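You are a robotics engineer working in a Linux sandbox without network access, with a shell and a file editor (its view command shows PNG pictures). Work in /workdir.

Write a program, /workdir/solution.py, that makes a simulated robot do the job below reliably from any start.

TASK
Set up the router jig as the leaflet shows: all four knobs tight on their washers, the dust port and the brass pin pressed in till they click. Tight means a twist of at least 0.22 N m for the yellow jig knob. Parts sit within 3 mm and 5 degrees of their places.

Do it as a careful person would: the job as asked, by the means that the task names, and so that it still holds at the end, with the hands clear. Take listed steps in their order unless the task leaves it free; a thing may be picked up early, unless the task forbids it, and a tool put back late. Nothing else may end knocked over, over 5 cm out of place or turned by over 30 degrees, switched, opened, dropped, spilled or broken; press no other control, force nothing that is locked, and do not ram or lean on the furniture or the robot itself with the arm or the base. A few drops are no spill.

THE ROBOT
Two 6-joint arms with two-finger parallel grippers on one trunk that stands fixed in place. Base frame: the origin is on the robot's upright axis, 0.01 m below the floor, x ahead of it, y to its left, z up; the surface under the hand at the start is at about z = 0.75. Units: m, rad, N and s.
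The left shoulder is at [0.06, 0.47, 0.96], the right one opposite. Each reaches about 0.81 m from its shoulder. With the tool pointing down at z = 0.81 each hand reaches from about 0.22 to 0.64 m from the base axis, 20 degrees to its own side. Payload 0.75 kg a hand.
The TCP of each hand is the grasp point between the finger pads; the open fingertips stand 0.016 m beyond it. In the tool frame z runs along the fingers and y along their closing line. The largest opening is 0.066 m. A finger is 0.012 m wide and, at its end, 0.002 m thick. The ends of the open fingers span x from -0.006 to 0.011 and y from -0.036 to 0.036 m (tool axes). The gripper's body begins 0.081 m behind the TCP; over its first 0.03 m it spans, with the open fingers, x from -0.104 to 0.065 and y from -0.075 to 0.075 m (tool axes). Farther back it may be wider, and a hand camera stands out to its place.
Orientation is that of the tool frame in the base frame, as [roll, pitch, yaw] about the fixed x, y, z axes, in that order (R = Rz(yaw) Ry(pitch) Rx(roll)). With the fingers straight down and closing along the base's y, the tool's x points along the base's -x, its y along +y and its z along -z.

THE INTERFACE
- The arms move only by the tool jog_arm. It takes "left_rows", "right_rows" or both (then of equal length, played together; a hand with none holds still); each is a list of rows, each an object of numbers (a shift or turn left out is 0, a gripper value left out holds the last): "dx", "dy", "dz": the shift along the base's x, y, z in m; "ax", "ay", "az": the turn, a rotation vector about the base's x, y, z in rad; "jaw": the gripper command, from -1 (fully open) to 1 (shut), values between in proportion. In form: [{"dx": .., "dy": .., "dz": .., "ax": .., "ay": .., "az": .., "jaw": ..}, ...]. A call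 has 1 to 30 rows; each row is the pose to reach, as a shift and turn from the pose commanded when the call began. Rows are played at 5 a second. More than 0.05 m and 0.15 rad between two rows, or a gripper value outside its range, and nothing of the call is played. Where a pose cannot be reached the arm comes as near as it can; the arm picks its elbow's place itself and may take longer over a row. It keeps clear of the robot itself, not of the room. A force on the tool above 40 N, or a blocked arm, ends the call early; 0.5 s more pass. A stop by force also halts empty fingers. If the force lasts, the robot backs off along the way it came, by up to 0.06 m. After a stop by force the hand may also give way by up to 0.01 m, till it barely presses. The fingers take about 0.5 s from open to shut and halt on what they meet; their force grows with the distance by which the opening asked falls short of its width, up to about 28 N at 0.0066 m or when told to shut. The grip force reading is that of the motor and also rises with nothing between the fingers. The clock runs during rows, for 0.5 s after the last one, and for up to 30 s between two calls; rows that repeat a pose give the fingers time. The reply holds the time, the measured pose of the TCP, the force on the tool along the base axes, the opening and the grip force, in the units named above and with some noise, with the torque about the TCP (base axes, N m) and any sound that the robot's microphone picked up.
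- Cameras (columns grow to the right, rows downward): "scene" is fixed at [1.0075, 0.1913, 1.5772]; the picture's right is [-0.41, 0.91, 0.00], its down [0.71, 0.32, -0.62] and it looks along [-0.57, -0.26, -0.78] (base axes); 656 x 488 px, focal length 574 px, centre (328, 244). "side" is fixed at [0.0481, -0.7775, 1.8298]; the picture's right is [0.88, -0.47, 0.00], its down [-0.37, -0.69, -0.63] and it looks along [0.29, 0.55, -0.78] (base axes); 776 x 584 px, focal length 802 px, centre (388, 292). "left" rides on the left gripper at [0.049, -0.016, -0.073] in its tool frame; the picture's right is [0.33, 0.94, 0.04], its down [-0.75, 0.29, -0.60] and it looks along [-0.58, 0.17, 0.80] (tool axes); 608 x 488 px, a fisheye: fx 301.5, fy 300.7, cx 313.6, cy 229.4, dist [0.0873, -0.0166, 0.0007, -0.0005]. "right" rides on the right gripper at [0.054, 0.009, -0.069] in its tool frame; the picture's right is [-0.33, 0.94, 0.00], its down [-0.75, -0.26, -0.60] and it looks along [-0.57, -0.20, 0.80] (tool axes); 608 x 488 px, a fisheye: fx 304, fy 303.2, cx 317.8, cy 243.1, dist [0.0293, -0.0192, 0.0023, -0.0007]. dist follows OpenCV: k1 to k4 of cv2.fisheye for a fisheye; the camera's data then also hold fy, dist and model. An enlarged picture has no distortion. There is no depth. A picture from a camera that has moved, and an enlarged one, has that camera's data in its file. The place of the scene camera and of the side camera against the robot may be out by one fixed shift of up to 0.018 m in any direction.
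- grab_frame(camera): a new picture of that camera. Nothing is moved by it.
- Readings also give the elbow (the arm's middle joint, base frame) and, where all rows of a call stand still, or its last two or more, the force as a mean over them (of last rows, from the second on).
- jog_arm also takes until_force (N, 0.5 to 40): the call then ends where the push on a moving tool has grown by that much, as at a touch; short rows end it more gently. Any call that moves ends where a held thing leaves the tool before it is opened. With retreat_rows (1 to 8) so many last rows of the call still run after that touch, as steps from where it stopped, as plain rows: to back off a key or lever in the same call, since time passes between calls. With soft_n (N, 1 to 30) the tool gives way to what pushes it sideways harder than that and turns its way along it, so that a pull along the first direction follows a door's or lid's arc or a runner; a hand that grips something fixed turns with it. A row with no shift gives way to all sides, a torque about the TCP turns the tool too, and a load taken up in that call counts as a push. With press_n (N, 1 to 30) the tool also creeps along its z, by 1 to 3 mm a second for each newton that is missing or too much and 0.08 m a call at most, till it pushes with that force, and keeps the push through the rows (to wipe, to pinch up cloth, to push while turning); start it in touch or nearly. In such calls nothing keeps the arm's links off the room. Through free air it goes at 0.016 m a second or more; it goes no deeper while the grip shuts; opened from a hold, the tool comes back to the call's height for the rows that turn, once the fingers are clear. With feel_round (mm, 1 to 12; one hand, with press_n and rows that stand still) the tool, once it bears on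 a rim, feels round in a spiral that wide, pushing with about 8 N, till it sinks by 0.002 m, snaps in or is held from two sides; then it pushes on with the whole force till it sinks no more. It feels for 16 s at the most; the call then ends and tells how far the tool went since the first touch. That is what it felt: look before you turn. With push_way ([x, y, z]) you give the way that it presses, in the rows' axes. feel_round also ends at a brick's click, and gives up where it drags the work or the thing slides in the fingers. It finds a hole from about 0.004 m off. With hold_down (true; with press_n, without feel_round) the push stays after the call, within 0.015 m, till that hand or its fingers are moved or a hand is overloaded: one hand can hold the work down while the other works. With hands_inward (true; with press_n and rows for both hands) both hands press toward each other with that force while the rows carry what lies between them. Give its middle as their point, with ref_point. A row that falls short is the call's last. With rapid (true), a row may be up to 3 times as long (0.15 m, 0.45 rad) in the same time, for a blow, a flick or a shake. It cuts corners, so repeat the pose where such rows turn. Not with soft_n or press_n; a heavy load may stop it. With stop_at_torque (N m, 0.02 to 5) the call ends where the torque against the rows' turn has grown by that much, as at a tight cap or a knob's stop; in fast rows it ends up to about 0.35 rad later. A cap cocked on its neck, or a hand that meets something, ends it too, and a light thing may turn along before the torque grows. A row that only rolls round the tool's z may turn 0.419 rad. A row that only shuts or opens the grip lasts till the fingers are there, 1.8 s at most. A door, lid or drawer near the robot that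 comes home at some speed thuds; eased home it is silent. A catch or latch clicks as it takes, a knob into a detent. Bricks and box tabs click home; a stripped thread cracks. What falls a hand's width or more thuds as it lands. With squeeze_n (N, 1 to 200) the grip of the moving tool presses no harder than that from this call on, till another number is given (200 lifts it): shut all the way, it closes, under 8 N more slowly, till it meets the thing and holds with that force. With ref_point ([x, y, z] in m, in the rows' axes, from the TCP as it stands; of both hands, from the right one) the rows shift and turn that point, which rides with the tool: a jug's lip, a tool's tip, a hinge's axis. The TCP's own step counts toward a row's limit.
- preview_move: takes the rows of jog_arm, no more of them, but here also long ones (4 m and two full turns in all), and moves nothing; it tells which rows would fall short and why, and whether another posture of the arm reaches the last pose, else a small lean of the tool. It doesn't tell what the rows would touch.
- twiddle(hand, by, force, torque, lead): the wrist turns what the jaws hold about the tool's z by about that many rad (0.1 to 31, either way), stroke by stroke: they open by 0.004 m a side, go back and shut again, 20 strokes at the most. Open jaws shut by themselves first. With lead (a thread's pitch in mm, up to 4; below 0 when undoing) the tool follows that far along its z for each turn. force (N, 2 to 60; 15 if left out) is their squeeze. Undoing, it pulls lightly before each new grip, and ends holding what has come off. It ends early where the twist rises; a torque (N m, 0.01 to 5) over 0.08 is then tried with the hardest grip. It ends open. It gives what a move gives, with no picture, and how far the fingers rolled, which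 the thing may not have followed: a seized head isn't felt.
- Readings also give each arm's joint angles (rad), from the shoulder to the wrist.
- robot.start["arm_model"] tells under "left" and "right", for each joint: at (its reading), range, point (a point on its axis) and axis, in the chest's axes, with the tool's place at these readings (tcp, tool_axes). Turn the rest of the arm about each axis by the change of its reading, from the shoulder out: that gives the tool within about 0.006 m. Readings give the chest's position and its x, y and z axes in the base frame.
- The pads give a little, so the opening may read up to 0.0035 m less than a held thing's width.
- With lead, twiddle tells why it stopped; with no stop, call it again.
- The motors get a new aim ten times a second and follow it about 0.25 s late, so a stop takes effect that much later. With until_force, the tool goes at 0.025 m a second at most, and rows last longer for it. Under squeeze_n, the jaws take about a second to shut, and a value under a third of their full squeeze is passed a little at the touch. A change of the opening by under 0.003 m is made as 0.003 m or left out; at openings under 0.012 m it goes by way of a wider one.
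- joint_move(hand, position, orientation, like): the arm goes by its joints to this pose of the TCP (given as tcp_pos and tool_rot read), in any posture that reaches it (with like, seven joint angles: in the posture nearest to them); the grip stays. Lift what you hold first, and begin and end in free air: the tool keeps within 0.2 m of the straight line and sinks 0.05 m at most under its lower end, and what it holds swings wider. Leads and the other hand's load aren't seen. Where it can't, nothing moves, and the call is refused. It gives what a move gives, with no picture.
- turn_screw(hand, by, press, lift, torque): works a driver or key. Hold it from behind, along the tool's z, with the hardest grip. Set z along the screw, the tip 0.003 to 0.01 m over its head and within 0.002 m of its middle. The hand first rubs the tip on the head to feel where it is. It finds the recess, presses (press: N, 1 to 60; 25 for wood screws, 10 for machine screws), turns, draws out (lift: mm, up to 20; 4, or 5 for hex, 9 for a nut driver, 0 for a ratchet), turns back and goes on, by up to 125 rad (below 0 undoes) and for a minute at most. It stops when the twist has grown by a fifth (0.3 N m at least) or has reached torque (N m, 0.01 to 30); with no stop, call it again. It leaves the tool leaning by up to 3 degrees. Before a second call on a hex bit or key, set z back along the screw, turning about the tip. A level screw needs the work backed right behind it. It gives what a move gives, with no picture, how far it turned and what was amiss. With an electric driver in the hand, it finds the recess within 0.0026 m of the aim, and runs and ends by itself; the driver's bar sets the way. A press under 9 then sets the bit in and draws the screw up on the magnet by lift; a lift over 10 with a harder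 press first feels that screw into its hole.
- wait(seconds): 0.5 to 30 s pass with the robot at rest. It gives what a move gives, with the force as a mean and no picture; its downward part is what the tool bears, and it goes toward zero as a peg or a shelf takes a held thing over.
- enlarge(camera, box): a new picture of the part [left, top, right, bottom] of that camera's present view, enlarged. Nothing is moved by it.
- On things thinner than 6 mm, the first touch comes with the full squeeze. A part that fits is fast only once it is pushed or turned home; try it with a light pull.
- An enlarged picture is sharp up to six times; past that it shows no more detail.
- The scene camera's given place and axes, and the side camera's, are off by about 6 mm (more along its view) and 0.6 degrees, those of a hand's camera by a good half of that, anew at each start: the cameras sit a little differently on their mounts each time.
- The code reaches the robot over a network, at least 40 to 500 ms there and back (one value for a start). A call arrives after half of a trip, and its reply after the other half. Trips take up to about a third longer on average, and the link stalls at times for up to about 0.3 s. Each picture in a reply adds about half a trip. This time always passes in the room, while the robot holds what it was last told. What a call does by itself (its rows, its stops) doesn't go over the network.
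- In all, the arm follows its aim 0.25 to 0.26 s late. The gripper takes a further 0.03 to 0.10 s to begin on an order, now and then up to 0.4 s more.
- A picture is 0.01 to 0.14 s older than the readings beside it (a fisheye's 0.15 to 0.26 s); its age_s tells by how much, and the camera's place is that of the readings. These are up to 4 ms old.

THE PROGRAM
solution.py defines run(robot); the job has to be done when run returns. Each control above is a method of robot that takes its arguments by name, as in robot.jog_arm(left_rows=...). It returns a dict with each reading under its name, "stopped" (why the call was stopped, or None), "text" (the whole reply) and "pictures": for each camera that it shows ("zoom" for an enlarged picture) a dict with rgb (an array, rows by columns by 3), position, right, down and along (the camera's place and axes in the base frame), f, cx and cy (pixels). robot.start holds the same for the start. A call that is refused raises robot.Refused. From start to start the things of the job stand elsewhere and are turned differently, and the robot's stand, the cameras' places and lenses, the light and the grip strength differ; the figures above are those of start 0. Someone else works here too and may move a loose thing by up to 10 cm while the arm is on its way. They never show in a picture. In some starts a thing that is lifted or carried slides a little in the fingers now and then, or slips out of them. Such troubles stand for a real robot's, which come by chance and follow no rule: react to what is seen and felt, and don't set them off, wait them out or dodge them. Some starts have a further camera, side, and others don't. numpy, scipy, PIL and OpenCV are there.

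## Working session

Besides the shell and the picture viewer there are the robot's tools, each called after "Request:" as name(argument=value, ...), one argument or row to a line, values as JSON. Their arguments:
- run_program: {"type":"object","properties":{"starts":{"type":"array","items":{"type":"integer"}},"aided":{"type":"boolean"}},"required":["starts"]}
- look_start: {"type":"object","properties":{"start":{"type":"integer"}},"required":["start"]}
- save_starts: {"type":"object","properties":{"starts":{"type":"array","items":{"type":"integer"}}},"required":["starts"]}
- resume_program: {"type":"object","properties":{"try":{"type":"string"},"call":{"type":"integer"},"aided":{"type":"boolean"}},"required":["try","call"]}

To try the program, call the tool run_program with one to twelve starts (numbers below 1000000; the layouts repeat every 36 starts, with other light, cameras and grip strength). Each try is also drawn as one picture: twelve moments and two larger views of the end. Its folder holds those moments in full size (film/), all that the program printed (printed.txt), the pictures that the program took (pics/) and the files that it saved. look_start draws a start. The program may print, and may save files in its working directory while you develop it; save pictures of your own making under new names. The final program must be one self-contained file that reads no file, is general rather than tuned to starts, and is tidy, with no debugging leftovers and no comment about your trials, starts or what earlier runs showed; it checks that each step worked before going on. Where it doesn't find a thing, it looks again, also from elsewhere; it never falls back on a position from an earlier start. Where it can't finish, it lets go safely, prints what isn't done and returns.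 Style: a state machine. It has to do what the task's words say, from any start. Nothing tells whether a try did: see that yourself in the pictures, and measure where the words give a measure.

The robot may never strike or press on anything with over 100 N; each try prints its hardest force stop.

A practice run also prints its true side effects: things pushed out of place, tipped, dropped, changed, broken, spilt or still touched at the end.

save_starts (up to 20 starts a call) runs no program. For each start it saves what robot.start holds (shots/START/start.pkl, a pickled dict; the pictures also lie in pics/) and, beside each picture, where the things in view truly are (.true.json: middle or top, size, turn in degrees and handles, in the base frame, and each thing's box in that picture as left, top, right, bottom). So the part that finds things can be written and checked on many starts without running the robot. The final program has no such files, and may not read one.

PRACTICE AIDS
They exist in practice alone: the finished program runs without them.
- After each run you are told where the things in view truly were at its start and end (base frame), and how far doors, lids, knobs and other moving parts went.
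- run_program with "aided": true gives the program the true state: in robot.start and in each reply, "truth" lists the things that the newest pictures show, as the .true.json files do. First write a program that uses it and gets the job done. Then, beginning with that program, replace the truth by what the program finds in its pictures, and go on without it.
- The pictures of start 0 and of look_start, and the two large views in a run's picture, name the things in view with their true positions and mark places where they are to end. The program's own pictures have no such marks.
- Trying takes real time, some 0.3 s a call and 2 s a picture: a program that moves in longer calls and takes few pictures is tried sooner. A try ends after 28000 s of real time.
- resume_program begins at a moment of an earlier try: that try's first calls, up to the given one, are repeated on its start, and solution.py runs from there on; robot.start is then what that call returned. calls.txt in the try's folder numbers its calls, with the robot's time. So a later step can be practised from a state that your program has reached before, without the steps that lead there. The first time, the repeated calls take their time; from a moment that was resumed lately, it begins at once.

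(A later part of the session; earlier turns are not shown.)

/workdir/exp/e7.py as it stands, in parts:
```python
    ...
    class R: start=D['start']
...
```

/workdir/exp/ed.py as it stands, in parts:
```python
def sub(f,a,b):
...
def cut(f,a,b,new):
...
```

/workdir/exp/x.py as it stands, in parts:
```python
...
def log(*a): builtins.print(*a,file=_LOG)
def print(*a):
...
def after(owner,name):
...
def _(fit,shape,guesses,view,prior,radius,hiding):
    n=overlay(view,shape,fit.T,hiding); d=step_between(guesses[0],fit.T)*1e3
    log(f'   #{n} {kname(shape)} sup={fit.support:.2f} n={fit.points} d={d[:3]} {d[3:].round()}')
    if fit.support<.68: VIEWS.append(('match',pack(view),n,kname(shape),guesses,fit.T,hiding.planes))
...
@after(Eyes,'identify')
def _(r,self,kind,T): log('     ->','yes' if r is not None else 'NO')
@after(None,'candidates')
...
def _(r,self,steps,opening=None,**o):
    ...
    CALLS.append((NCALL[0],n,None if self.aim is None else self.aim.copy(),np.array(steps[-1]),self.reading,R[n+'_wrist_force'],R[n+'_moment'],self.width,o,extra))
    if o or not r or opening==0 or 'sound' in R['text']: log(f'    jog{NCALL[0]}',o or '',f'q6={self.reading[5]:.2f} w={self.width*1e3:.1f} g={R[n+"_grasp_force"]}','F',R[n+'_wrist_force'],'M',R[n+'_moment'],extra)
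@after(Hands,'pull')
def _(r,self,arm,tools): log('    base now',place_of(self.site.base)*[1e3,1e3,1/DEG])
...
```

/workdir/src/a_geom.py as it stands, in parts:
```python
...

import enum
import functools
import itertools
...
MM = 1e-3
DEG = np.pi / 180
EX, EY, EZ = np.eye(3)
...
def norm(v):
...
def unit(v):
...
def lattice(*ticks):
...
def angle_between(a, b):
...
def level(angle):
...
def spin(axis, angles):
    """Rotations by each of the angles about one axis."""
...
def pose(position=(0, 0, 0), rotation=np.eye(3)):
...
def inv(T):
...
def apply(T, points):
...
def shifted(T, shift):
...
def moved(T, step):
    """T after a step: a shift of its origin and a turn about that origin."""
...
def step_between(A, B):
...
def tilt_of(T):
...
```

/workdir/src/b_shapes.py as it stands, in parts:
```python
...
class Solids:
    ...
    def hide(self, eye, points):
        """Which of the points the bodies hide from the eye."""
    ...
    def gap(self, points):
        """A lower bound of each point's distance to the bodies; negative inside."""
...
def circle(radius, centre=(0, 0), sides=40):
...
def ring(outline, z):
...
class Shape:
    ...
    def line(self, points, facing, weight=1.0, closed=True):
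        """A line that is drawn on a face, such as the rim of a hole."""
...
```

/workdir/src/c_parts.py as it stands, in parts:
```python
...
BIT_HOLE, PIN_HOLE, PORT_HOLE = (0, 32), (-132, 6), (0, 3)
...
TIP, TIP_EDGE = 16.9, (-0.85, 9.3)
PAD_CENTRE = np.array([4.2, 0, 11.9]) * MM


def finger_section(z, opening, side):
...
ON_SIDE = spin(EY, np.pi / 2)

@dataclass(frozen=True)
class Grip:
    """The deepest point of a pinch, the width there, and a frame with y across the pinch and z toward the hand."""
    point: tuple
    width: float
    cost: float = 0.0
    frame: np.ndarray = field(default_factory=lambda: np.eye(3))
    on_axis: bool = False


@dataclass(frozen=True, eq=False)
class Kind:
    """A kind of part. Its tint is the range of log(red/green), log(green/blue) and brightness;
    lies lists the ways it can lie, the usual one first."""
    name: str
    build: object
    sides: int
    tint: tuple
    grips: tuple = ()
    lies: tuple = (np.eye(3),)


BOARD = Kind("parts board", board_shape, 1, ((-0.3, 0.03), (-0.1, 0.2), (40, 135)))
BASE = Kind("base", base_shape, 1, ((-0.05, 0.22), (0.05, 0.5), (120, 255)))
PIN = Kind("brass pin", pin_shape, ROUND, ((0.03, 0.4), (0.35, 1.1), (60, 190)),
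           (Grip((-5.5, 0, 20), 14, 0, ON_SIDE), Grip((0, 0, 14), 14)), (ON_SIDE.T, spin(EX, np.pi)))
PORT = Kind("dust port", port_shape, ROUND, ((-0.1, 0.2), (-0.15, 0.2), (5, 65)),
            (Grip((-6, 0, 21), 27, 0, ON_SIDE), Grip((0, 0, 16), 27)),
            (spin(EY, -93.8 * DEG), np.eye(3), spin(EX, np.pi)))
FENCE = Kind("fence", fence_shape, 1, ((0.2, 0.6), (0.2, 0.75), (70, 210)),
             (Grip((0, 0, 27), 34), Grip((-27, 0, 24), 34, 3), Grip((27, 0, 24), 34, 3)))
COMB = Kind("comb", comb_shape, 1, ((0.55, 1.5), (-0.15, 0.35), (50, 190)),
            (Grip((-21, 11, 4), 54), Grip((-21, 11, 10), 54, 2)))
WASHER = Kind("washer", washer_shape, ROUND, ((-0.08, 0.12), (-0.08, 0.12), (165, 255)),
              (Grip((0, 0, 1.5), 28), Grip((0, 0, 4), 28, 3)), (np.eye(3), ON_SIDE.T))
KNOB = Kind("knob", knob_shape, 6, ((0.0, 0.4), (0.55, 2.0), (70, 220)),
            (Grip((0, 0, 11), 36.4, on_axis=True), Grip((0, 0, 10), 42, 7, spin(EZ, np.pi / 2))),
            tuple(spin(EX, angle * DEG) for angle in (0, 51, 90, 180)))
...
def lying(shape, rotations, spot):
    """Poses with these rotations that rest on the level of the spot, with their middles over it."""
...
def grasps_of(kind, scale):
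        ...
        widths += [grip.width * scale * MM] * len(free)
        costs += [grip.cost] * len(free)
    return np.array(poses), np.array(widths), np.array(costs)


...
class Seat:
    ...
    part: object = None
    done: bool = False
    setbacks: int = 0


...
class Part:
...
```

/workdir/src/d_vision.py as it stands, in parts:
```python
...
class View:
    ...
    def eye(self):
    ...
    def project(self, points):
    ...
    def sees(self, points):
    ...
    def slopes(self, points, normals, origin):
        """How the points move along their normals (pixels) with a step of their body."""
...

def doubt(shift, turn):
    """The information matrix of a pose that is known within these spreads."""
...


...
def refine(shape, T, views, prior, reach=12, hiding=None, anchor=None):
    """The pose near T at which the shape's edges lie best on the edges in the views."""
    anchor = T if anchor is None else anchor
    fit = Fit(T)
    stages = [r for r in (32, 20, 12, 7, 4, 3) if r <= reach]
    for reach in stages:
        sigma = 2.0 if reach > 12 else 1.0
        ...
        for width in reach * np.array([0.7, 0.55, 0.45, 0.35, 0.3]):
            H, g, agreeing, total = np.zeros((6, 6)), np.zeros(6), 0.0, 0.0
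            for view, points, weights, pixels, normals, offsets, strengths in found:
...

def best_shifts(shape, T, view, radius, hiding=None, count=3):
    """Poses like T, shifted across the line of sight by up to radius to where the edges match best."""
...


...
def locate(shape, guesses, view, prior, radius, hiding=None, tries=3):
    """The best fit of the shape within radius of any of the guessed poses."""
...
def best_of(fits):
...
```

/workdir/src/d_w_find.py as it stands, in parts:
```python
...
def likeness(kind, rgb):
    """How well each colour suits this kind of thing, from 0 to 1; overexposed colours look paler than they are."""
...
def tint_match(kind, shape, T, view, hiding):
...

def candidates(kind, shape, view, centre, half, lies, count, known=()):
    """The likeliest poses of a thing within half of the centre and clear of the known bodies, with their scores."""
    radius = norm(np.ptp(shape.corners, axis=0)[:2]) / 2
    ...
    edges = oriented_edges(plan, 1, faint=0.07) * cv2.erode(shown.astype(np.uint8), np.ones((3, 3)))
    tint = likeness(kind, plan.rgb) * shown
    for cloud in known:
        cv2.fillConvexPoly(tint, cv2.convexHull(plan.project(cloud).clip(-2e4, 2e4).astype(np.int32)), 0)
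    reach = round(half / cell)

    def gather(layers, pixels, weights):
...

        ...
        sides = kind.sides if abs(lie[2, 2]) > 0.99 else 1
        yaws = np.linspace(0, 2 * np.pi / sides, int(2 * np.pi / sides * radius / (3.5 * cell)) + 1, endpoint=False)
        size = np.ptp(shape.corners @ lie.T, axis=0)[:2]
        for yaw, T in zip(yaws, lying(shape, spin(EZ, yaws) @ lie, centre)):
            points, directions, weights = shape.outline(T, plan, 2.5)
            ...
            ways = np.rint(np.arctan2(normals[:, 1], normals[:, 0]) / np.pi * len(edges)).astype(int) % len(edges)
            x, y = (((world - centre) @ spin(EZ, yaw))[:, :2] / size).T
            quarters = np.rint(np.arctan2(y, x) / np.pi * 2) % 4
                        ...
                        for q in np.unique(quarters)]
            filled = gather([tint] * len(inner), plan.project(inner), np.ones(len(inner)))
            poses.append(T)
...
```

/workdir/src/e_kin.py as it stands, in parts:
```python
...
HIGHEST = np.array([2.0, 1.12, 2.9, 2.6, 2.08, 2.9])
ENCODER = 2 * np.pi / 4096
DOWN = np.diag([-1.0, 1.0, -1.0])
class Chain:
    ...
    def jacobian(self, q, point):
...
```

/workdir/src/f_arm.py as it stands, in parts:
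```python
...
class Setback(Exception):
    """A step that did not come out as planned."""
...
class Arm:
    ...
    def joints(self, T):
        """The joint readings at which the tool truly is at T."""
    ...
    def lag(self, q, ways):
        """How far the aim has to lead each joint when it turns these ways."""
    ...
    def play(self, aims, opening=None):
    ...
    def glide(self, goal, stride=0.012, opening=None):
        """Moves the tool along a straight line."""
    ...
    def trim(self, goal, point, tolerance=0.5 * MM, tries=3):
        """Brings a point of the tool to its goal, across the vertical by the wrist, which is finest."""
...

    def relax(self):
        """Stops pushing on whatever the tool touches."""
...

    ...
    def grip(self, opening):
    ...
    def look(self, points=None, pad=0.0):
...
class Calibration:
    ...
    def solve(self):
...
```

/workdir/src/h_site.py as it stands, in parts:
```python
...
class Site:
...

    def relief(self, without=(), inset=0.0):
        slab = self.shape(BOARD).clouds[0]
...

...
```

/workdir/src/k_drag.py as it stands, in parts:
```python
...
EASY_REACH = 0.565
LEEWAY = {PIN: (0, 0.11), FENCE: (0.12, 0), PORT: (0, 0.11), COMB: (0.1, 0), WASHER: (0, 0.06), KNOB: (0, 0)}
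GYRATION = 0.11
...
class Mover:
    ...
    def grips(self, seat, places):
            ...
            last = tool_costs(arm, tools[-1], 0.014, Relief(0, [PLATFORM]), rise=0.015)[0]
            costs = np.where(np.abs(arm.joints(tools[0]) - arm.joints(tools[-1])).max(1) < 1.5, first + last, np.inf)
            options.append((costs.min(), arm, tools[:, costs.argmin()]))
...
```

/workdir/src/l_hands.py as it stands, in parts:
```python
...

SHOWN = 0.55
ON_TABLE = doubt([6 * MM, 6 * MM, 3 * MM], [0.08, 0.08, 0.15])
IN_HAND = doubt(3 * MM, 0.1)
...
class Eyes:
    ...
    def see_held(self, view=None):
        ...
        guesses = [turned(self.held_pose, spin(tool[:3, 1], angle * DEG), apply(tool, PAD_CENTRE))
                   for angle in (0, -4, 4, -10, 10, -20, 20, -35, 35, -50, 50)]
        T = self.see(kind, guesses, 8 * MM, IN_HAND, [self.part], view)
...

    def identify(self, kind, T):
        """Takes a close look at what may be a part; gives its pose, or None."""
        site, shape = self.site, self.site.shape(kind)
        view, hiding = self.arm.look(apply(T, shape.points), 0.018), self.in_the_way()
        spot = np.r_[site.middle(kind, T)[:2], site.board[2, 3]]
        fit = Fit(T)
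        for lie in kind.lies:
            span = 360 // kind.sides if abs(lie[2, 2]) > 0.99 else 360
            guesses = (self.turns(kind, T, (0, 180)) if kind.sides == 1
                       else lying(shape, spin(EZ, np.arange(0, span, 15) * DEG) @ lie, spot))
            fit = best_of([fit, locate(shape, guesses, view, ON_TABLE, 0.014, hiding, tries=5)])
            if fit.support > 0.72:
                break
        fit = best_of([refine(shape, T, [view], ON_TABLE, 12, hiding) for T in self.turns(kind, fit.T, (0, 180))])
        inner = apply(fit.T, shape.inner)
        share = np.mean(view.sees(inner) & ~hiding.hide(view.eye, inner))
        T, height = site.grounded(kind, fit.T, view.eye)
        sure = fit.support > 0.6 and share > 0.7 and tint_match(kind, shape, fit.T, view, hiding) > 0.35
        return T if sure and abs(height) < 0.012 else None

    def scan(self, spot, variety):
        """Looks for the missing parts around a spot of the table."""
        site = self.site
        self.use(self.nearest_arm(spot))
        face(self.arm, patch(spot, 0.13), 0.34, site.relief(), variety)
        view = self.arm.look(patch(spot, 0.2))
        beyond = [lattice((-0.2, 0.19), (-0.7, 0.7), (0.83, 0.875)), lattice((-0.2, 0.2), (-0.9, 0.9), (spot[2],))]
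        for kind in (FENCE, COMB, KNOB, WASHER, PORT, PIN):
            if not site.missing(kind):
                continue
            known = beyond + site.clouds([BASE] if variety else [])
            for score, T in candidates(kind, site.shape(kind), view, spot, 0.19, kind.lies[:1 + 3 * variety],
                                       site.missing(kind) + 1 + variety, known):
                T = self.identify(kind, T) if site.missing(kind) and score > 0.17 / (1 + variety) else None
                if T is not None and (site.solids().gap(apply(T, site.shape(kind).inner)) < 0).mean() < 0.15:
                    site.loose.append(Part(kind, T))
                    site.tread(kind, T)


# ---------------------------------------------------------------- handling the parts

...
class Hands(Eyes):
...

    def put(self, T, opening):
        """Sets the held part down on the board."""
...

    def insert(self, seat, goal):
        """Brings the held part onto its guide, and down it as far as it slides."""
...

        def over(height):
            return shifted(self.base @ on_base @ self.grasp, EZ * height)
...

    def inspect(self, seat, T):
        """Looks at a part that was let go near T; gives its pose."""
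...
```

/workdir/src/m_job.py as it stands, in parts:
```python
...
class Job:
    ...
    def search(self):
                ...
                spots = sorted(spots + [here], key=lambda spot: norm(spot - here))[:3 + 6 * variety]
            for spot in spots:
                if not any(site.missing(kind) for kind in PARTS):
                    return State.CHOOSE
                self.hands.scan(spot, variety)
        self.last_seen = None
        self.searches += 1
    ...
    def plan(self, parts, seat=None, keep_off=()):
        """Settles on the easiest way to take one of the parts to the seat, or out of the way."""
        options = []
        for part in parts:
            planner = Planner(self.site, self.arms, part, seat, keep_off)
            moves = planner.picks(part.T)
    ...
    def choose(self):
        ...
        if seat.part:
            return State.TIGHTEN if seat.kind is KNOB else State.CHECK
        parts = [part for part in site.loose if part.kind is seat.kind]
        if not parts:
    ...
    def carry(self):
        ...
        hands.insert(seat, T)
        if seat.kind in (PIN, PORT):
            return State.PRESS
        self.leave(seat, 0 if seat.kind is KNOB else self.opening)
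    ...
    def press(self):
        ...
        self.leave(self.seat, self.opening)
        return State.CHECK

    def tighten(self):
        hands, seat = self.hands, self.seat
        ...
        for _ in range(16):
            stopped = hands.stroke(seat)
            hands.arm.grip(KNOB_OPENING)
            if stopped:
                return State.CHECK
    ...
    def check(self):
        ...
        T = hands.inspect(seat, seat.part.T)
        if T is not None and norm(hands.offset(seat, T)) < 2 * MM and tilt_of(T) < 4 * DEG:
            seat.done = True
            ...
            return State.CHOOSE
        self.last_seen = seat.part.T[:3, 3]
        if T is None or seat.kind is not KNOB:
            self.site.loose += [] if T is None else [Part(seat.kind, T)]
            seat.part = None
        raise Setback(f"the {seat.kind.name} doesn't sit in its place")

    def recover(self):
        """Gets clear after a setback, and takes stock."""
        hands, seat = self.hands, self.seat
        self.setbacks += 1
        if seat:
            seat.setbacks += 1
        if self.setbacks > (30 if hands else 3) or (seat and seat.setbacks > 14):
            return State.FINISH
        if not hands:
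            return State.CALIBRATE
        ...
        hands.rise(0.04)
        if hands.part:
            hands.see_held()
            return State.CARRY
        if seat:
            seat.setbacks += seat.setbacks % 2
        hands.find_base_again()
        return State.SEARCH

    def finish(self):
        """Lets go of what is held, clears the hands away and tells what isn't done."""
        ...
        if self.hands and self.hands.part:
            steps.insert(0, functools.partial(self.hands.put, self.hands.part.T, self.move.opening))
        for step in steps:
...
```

```bash
cd /workdir && python3 - <<'EOF'
exec(open('/workdir/exp/ed.py').read())
# ---- vision: weakest quarter
cut('d_vision.py',"@dataclass\nclass Fit","def doubt",'''@dataclass
class Fit:
    """A pose, the share of its edges that the pictures bear out, their number, and that share in the worst quarter."""
    T: np.ndarray
    support: float = 0.0
    points: int = 0
    weakest: float = 0.0


def quarters_of(pixels):
    """Masks that divide an outline into its two ends and its two sides."""
    u = np.linalg.svd(pixels - pixels.mean(0), full_matrices=False)[0]
    quarters = np.rint(np.arctan2(u[:, 1], u[:, 0]) / np.pi * 2) % 4
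    return [quarters == k for k in np.unique(quarters)]


''')
cut('d_vision.py',"            H, g, agreeing, total","def best_shifts",'''            H, g, verdicts = np.zeros((6, 6)), np.zeros(6), []
            for view, points, weights, pixels, normals, offsets, strengths in found:
                world = apply(T, points)
                misses = offsets - ((view.project(world) - pixels) * normals).sum(1)[:, None]
                votes = strengths * np.exp(-0.5 * (misses / width) ** 2)
                rows, best = np.arange(len(points)), votes.argmax(1)
                w = votes[rows, best] * weights * min(1.0, 60 / len(points)) / width ** 2
                J = view.slopes(world, normals, T[:3, 3])
                H += J.T @ (J * w[:, None])
                g += J.T @ (w * misses[rows, best])
                verdicts.append((pixels, (strengths * np.exp(-0.5 * (misses / 1.5) ** 2)).max(1), weights))
            T = moved(T, np.linalg.solve(H + prior, g + prior @ step_between(T, anchor)))
    total = sum(weights.sum() for *_, weights in verdicts)
    weakest = min(np.average(agreeing[quarter], weights=weights[quarter])
                  for pixels, agreeing, weights in verdicts for quarter in quarters_of(pixels))
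    return Fit(T, sum(agreeing @ weights for _, agreeing, weights in verdicts) / total, int(total), weakest)


''')
sub('d_vision.py',"""    fit = Fit(T)
    stages = [r for r in (32, 20, 12, 7, 4, 3) if r <= reach]
    for reach in stages:""","""    for reach in [r for r in (32, 20, 12, 7, 4, 3) if r <= reach]:""")
# ---- candidates
sub('d_w_find.py','''count, known=()):
    """The likeliest poses of a thing within half of the centre and clear of the known bodies, with their scores."""''','''count, odds=()):
    """The likeliest poses of a thing within half of the centre, with their scores.

    The odds are bodies with the weight of the places that they cover in the picture; later ones cover earlier ones."""''')
sub('d_w_find.py','''    tint = likeness(kind, plan.rgb) * shown
    for cloud in known:
        cv2.fillConvexPoly(tint, cv2.convexHull(plan.project(cloud).clip(-2e4, 2e4).astype(np.int32)), 0)
''','''    tint = np.ones(shown.shape, np.float32)
    for cloud, weight in odds:
        cv2.fillConvexPoly(tint, cv2.convexHull(plan.project(cloud).clip(-2e4, 2e4).astype(np.int32)), weight)
    tint *= likeness(kind, plan.rgb) * shown
''')
sub('d_w_find.py',"(3.5 * cell)","(2.5 * cell)")
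sub('d_w_find.py',"        size = np.ptp(shape.corners @ lie.T, axis=0)[:2]\n","")
sub('d_w_find.py',"for yaw, T in zip(yaws, lying(shape, spin(EZ, yaws) @ lie, centre)):","for T in lying(shape, spin(EZ, yaws) @ lie, centre):")
cut('d_w_find.py',"            x, y = (((world","            filled =",'''            outlined = [gather([edges[k] for k in ways[q]], pixels[q], weights[q]) for q in quarters_of(pixels)]
''')
# ---- grasp cost: camera should see pin and port from the side
sub('c_parts.py',"""        costs += [grip.cost] * len(free)
""","""        end_on = [unit(apply(T, LENS) - apply(T, PAD_CENTRE))[2] if kind.crown else 0 for T in free]
        costs += [grip.cost + 12 * max(cosine - 0.8, 0) for cosine in end_on]
""")
sub('c_parts.py',"PAD_CENTRE = np.array([4.2, 0, 11.9]) * MM\n","PAD_CENTRE = np.array([4.2, 0, 11.9]) * MM\nLENS = np.array([52, 0, -71]) * MM\n")
sub('c_parts.py','''    lies lists the ways it can lie, the usual one first."""''','''    lies lists the ways it can lie, the usual one first; a part that is pressed in
    has a crown: the height of its top, and the opening of the fingers that press on it."""''')
sub('c_parts.py',"    lies: tuple = (np.eye(3),)\n","    lies: tuple = (np.eye(3),)\n    crown: tuple = ()\n")
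sub('c_parts.py',"(ON_SIDE.T, spin(EX, np.pi)))","(ON_SIDE.T, spin(EX, np.pi)), (32, 4))")
sub('c_parts.py',"np.eye(3), spin(EX, np.pi)))\nFENCE","np.eye(3), spin(EX, np.pi)), (34, 20))\nFENCE")
# ---- arm
sub('e_kin.py',"ENCODER =","STIFFNESS = np.array([120.0, 207, 230, 70, 65, 20])\nENCODER =")
sub('f_arm.py','''    def relax(self):''','''    def sink(self, goal):
        """Lowers the tool toward the goal till something bears it; gives the height that is left."""
        for height in np.arange((self.tool - goal)[2, 3], 0, -7 * MM)[1:].tolist() + [0]:
            self.glide(shifted(goal, EZ * height), 3 * MM)
            if (self.tool - goal)[2, 3] > height + 5 * MM:
                break
        return (self.tool - goal)[2, 3]

    def push(self, line, point, force):
        """Presses straight down with a point of the tool, on the vertical through its place at the pose line."""
        T = shifted(line, EZ * (apply(self.tool, point) - apply(line, point))[2])
        q = self.joints(T)
        torques = -force * self.chain.jacobian(q + self.offsets, apply(T, point))[2]
        self.play([q + self.lag(q, 0) + torques / STIFFNESS] * 3)

    def relax(self):''')
# ---- mover
sub('k_drag.py',"PIN: (0, 0.11), FENCE: (0.12, 0), PORT: (0, 0.11)","PIN: (0, 0.06), FENCE: (0.12, 0), PORT: (0, 0.08)")
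sub('k_drag.py',"""        options = []
        for arm in self.arms:
            first""","""        options, askew = [], (1 - (tools[:, :, :3, 1] @ unit((tools[-1] - tools[0])[:, :3, 3].mean(0))) ** 2).mean(0)
        for arm in self.arms:
            first""")
sub('k_drag.py',"first + last, np.inf)","first + last + 6 * askew, np.inf)")
# ---- site
sub('h_site.py','''    def relief(self, without''','''    def odds(self, variety):
        """Where a part is to be looked for: on the board, less so around it, and not where something else is."""
        def around(margin):
            return apply(self.board, slab + np.sign(slab) * [margin, margin, 0])

        slab = self.shape(BOARD).clouds[0]
        taken = [lattice((-0.2, 0.19), (-0.7, 0.7), (0.83, 0.875)), lattice((-0.2, 0.2), (-0.9, 0.9), (self.table,)),
                 apply(self.base, ring(circle(17, BIT_HOLE), 0) * self.unit), *self.clouds([BASE] if variety else [])]
        return [(around(1), 0), (around(0.11 + 0.05 * variety), 0.75), (around(0.01), 1)] + [(c, 0) for c in taken]

    def add(self, kind, T):
        """Notes a part that was found, unless something known is in its place."""
        if self.missing(kind) and (self.solids().gap(apply(T, self.shape(kind).inner)) < 0).mean() < 0.15:
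            self.loose.append(Part(kind, T))
            self.tread(kind, T)

    def relief(self, without''')
# ---- eyes
cut('l_hands.py',"    def identify(self","# ---------------------------------------------------------------- handling",'''    def identify(self, kind, T):
        """Takes a close look at what may be a part; gives how clearly it is one, and its pose."""
        site, shape = self.site, self.site.shape(kind)
        view, hiding = self.arm.look(apply(T, shape.points), 0.018), self.in_the_way()
        spot = np.r_[site.middle(kind, T)[:2], site.board[2, 3]]
        fit = Fit(T)
        for lie in kind.lies:
            span = 360 // kind.sides if abs(lie[2, 2]) > 0.99 else 360
            guesses = (self.turns(kind, T, (0, -3, 3, 180, 177, 183)) if kind.sides == 1
                       else lying(shape, spin(EZ, np.arange(0, span, 15) * DEG) @ lie, spot))
            fit = best_of([fit, locate(shape, guesses, view, ON_TABLE, 0.014, hiding, tries=5)])
            if fit.weakest > 0.6:
                break
        fit = best_of([refine(shape, T, [view], ON_TABLE, 12, hiding) for T in self.turns(kind, fit.T, (0, 180))])
        inner = apply(fit.T, shape.inner)
        share = np.mean(view.sees(inner) & ~hiding.hide(view.eye, inner))
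        T, height = site.grounded(kind, fit.T, view.eye)
        fair = fit.support > 0.5 and tint_match(kind, shape, fit.T, view, hiding) > 0.3 and abs(height) < 0.012
        return fit.weakest * min(share / 0.8, 1) * fair, T

    def scan(self, spot, variety):
        """Looks for the missing parts around a spot of the table; gives the sightings that are in doubt."""
        site, doubtful = self.site, []
        self.use(self.nearest_arm(spot))
        face(self.arm, patch(spot, 0.13), 0.34, site.relief(), variety)
        view = self.arm.look(patch(spot, 0.2))
        for kind in filter(site.missing, (FENCE, COMB, KNOB, WASHER, PORT, PIN)):
            for score, T in candidates(kind, site.shape(kind), view, spot, 0.19, kind.lies[:1 + 3 * variety],
                                       site.missing(kind) + 1 + variety, site.odds(variety)):
                if site.missing(kind) and score > 0.12 / (1 + variety / 2):
                    clearness, T = self.identify(kind, T)
                    if clearness > CLEAR:
                        site.add(kind, T)
                    elif clearness > CLEAR / 2:
                        doubtful.append((clearness, kind, T))
        return doubtful

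    def confirm(self, kind, T, variety):
        """Looks at a doubtful sighting from nearer by."""
        site, middle = self.site, self.site.middle(kind, T)
        self.use(self.nearest_arm(middle))
        face(self.arm, apply(T, site.shape(kind).inner[::5]), 0.26, site.relief(), variety)
        clearness, T = self.identify(kind, T)
        if clearness > CLEAR - 0.04 - 0.04 * variety and norm(site.middle(kind, T) - middle) < 0.012:
            site.add(kind, T)


''')
sub('l_hands.py',"SHOWN = 0.55\n","SHOWN = CLEAR = 0.55\n")
sub('l_hands.py',"""                   for angle in (0, -4, 4, -10, 10, -20, 20, -35, 35, -50, 50)]""","""                   for angle in (0, -4, 4, -10, 10, -20, 20, -35, 35, -50, 50, -70, 70, -90, 90)]""")
cut('l_hands.py',"    def put(self","    def insert(self",'''    def put(self, T, opening, hover=0.02):
        """Sets the held part down on the board."""
        self.go(raised(self.arm, T @ self.grasp, hover))
        if self.arm.sink(shifted(T @ self.grasp, -EZ * 2 * MM)) > 0.04:
            raise Setback(f"something is under the {self.part.kind.name}")
        self.release(opening).T = T
        self.rise()

''')
cut('l_hands.py',"        def over(height):","    def inspect(self",'''        def over(height, aside=0):
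            return shifted(self.base @ on_base @ self.grasp, EZ * height + aside)

        self.go(raised(arm, goal @ self.grasp, depth + 0.018))
        self.see_held()
        self.see_base()
        for attempt in range(9):
            aside = level(2.4 * attempt) * (attempt > 1) * (0.5 + 0.1 * attempt) * MM
            arm.glide(over(depth + 8 * MM), 4 * MM)
            self.gauge(seat)
            arm.trim(over(depth + 3.5 * MM, aside), apply(inv(self.grasp), tip), 0.5 * MM, 10)
            arm.glide(over(depth - 6 * MM, aside), 3 * MM)
            offset = self.gauge(seat)
            if offset[2] > depth - 3.5 * MM and (norm(offset[:2]) < MM or offset[2] < depth - 1.5 * MM):
                arm.glide(over(depth - 6 * MM, aside), 3 * MM)
                offset = self.gauge(seat)
            if offset[2] < depth - 2.8 * MM and norm(offset[:2]) < 2.2 * MM:
                break
        else:
            raise Setback(f"the {seat.kind.name} doesn't go onto its place")
        if seat.kind in (FENCE, COMB, WASHER):
            for _ in range(3):
                arm.glide(over(-1.5 * MM), 3 * MM)
                if self.gauge(seat)[2] < 1.5 * MM:
                    break

    def press(self, seat):
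        """Presses with the fingertips on a part that stands in its hole; tells whether it clicked."""
        site, part = self.site, seat.part
        top, opening = EZ * seat.kind.crown[0] * site.unit, seat.kind.crown[1] * site.unit
        arm, goal, point = pressing(site, self.arms, apply(part.T, top), opening)
        self.use(arm)
        self.go(raised(arm, goal, 0.018), 0.04)
        T = self.inspect(seat, part.T)
        if T is None or norm(self.offset(seat, T)[:2]) > 3 * MM:
            return False
        spot = apply(self.base, np.array(seat.spot) * site.unit + top + self.offset(seat, T) * EZ)
        goal = shifted(goal, spot - apply(goal, point))
        arm.glide(shifted(goal, EZ * 5 * MM), 3 * MM, opening)
        arm.trim(shifted(goal, EZ * 4 * MM), point, 0.7 * MM, 8)
        arm.glide(shifted(goal, -EZ * MM), 2 * MM)
        clicks = 0
        for force in (6, 10, 14, 18, 21, 24, 27, 30, 32, 34, 36):
            arm.push(goal, point, force)
            clicks += clicks > 0 or any(sound in arm.reply["text"] for sound in ("snap", "click"))
            if clicks > 2 or norm((apply(arm.tool, point) - spot)[:2]) > 6 * MM:
                break
        arm.relax()
        part.T = shifted(T, (apply(arm.tool, point) - spot) * EZ)
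        arm.glide(raised(arm, arm.tool, 0.015), 4 * MM, 0)
        arm.grip(0.04)
        return clicks > 0

''')
sub('j_plan.py','''@dataclass
class Move:''','''def pressing(site, arms, spot, opening):
    """The arm, the tool's pose and the point of its tips with which to press on a spot, as upright as can be."""
    lean, yaw = lattice(np.array([0, -6, 6, -10, 10, -14, 14, -18, 18, -24, 24, -30, 30]) * DEG, np.arange(24) * 15 * DEG).T
    rotations = spin(EZ, yaw) @ spin(EY, lean) @ DOWN
    points = np.array([np.mean(TIP_EDGE), 0, TIP]) * MM + np.sign(rotations[:, 2, :1].round(3)) * EX * 4.5 * MM
    tools = pose(spot - (rotations @ points[..., None])[..., 0], rotations)
    costs = np.array([tool_costs(arm, shifted(tools, EZ * 8 * MM), opening, site.relief(), 0.005)[0] for arm in arms])
    a, k = np.unravel_index((costs + 6 * np.abs(lean)).argmin(), costs.shape)
    if np.isinf(costs[a, k]):
        raise Setback("no arm can press there")
    return arms[a], tools[k], points[k]


@dataclass
class Move:''')
# ---- job
sub('c_parts.py',"    done: bool = False\n","    fast: bool = False\n    done: bool = False\n")
sub('m_job.py','''            for spot in spots:
                if not any(site.missing(kind) for kind in PARTS):
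                    return State.CHOOSE
                self.hands.scan(spot, variety)
''','''            doubtful = []
            for spot in spots:
                if any(map(site.missing, PARTS)):
                    doubtful += self.hands.scan(spot, variety)
            for _, kind, T in sorted(doubtful, key=lambda sighting: -sighting[0])[:12]:
                if site.missing(kind):
                    self.hands.confirm(kind, T, variety)
            if not any(map(site.missing, PARTS)):
                return State.CHOOSE
''')
sub('m_job.py',"return State.TIGHTEN if seat.kind is KNOB else State.CHECK\n        parts =","return State.CHECK\n        parts =")
cut('m_job.py',"        if seat.kind in (PIN, PORT):\n            return State.PRESS","    def tighten(self",'''        seat.part = hands.release(0 if seat.kind is KNOB else self.opening)
        self.site.loose.remove(seat.part)
        return State.TIGHTEN if seat.kind is KNOB else State.CHECK

    def press(self):
        self.seat.fast = self.hands.press(self.seat)
        if not self.seat.fast:
            raise Setback(f"the {self.seat.kind.name} didn't click")
        return State.CHECK

''')
sub('m_job.py','''            stopped = hands.stroke(seat)
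            hands.arm.grip(KNOB_OPENING)
            if stopped:''','''            seat.fast = hands.stroke(seat)
            hands.arm.grip(KNOB_OPENING)
            if seat.fast:''')
cut('m_job.py',"        if T is not None and norm(hands.offset(seat, T))","    def recover(self",'''        self.last_seen = seat.part.T[:3, 3]
        offset = np.ones(3) if T is None else hands.offset(seat, T)
        if norm(offset[:2]) < 2.5 * MM and tilt_of(T) < 12 * DEG:
            seat.part.T, fastening = T, State.PRESS if seat.kind.crown else State.TIGHTEN if seat.kind is KNOB else None
            if offset[2] < 2.2 * MM and (seat.fast or fastening is not State.TIGHTEN):
                seat.done = True
                print(f"The {seat.kind.name} is in its place.")
                return State.CHOOSE
            if fastening:
                return fastening
        self.site.loose += [] if T is None else [Part(seat.kind, T)]
        seat.part = None
        raise Setback(f"the {seat.kind.name} doesn't sit in its place")

''')
cut('m_job.py',"        if hands.part:\n            hands.see_held()","        if seat:\n            seat.setbacks += seat",'''        if hands.part:
            with contextlib.suppress(Setback):
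                hands.see_held()
                if self.planner.destination(hands.arm, hands.grasp, allow_seat=seat.setbacks % 2 == 0):
                    return State.CARRY
            self.put_back()
''')
sub('m_job.py','''    def finish(self):''','''    def put_back(self):
        """Sets the held part down where it was taken up, feeling for the board."""
        part = self.hands.part
        self.hands.put(part.T, self.move.opening, hover=0.05)
        self.last_seen = part.T[:3, 3]
        self.site.loose.remove(part)

    def finish(self):''')
sub('m_job.py',"functools.partial(self.hands.put, self.hands.part.T, self.move.opening))","self.put_back)")
sub('a_geom.py',"import enum\n","import contextlib\nimport enum\n")
sub('/workdir/exp/x.py',"log('     ->','yes' if r is not None else 'NO')","log('     ->',round(r[0],2))")
sub('/workdir/exp/x.py',"'sound' in R['text']","'heard' in R['text']")
sub('/workdir/exp/x.py',"@after(Hands,'pull')","""@after(Arm,'push')
def _(r,self,line,point,force): log('    push',force,'F',self.reply[self.name+'_wrist_force'],'tip',(apply(self.tool,point)-apply(line,point))*1e3,'lean',round(angle_between(line[:3,2],-EZ)/DEG))
@after(Hands,'pull')""")
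sub('/workdir/exp/x.py',"sup={fit.support:.2f} n={fit.points}","sup={fit.support:.2f}/{fit.weakest:.2f} n={fit.points}")
EOF
cat > exp/skip.py <<'EOF'

# dev: skip seats
S_=int(os.getcwd().split('start')[-1])
ONLY={}
@after(Job,'calibrate')
def _(r,self):
    if S_ in ONLY:
        for k,s in enumerate(self.site.seats): s.done=k not in ONLY[S_]
@after(Job,'recover')
def _(r,self):
    if self.seat and self.seat.setbacks>5 and not self.hands.part:
        print('SKIP',self.seat.kind.name); gone=[self.seat]
        for s in self.site.seats:
            if s is self.seat or s.under in gone: s.done=True; gone.append(s)
EOF
echo "ONLY={9:[3,9,13-2],14:[4,8,12],6:[1,2,5,9]}; ONLY[9]=[3,7,11]" > tmp/o.py; exp/build.sh exp/x.py exp/skip.py tmp/o.py; sed -i 's/^Hands.press=.*/Arm.push=lambda s,*a:setattr(s,"reply",{"text":"snap"})/' exp/mock.py; sed -i 's/^Hands.inspect=.*/Hands.inspect=lambda s,seat,T:(sb(s),shifted(s.site.goal(seat),EZ*.006*(bool(seat.kind.crown) and not seat.fast)))[1]/; s/^Eyes.scan=.*/Eyes.scan=lambda s,spot,v:[]/' exp/mock.py; timeout 300 python3 exp/mock.py 0 3 9 11
```

```text
2392 solution.py
3 takes=18 pulls=3 26s ['The jig is set up.'] 
9 takes=17 pulls=2 51s ['The jig is set up.'] 
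11 takes=17 pulls=2 23s ['The jig is set up.'] 
```

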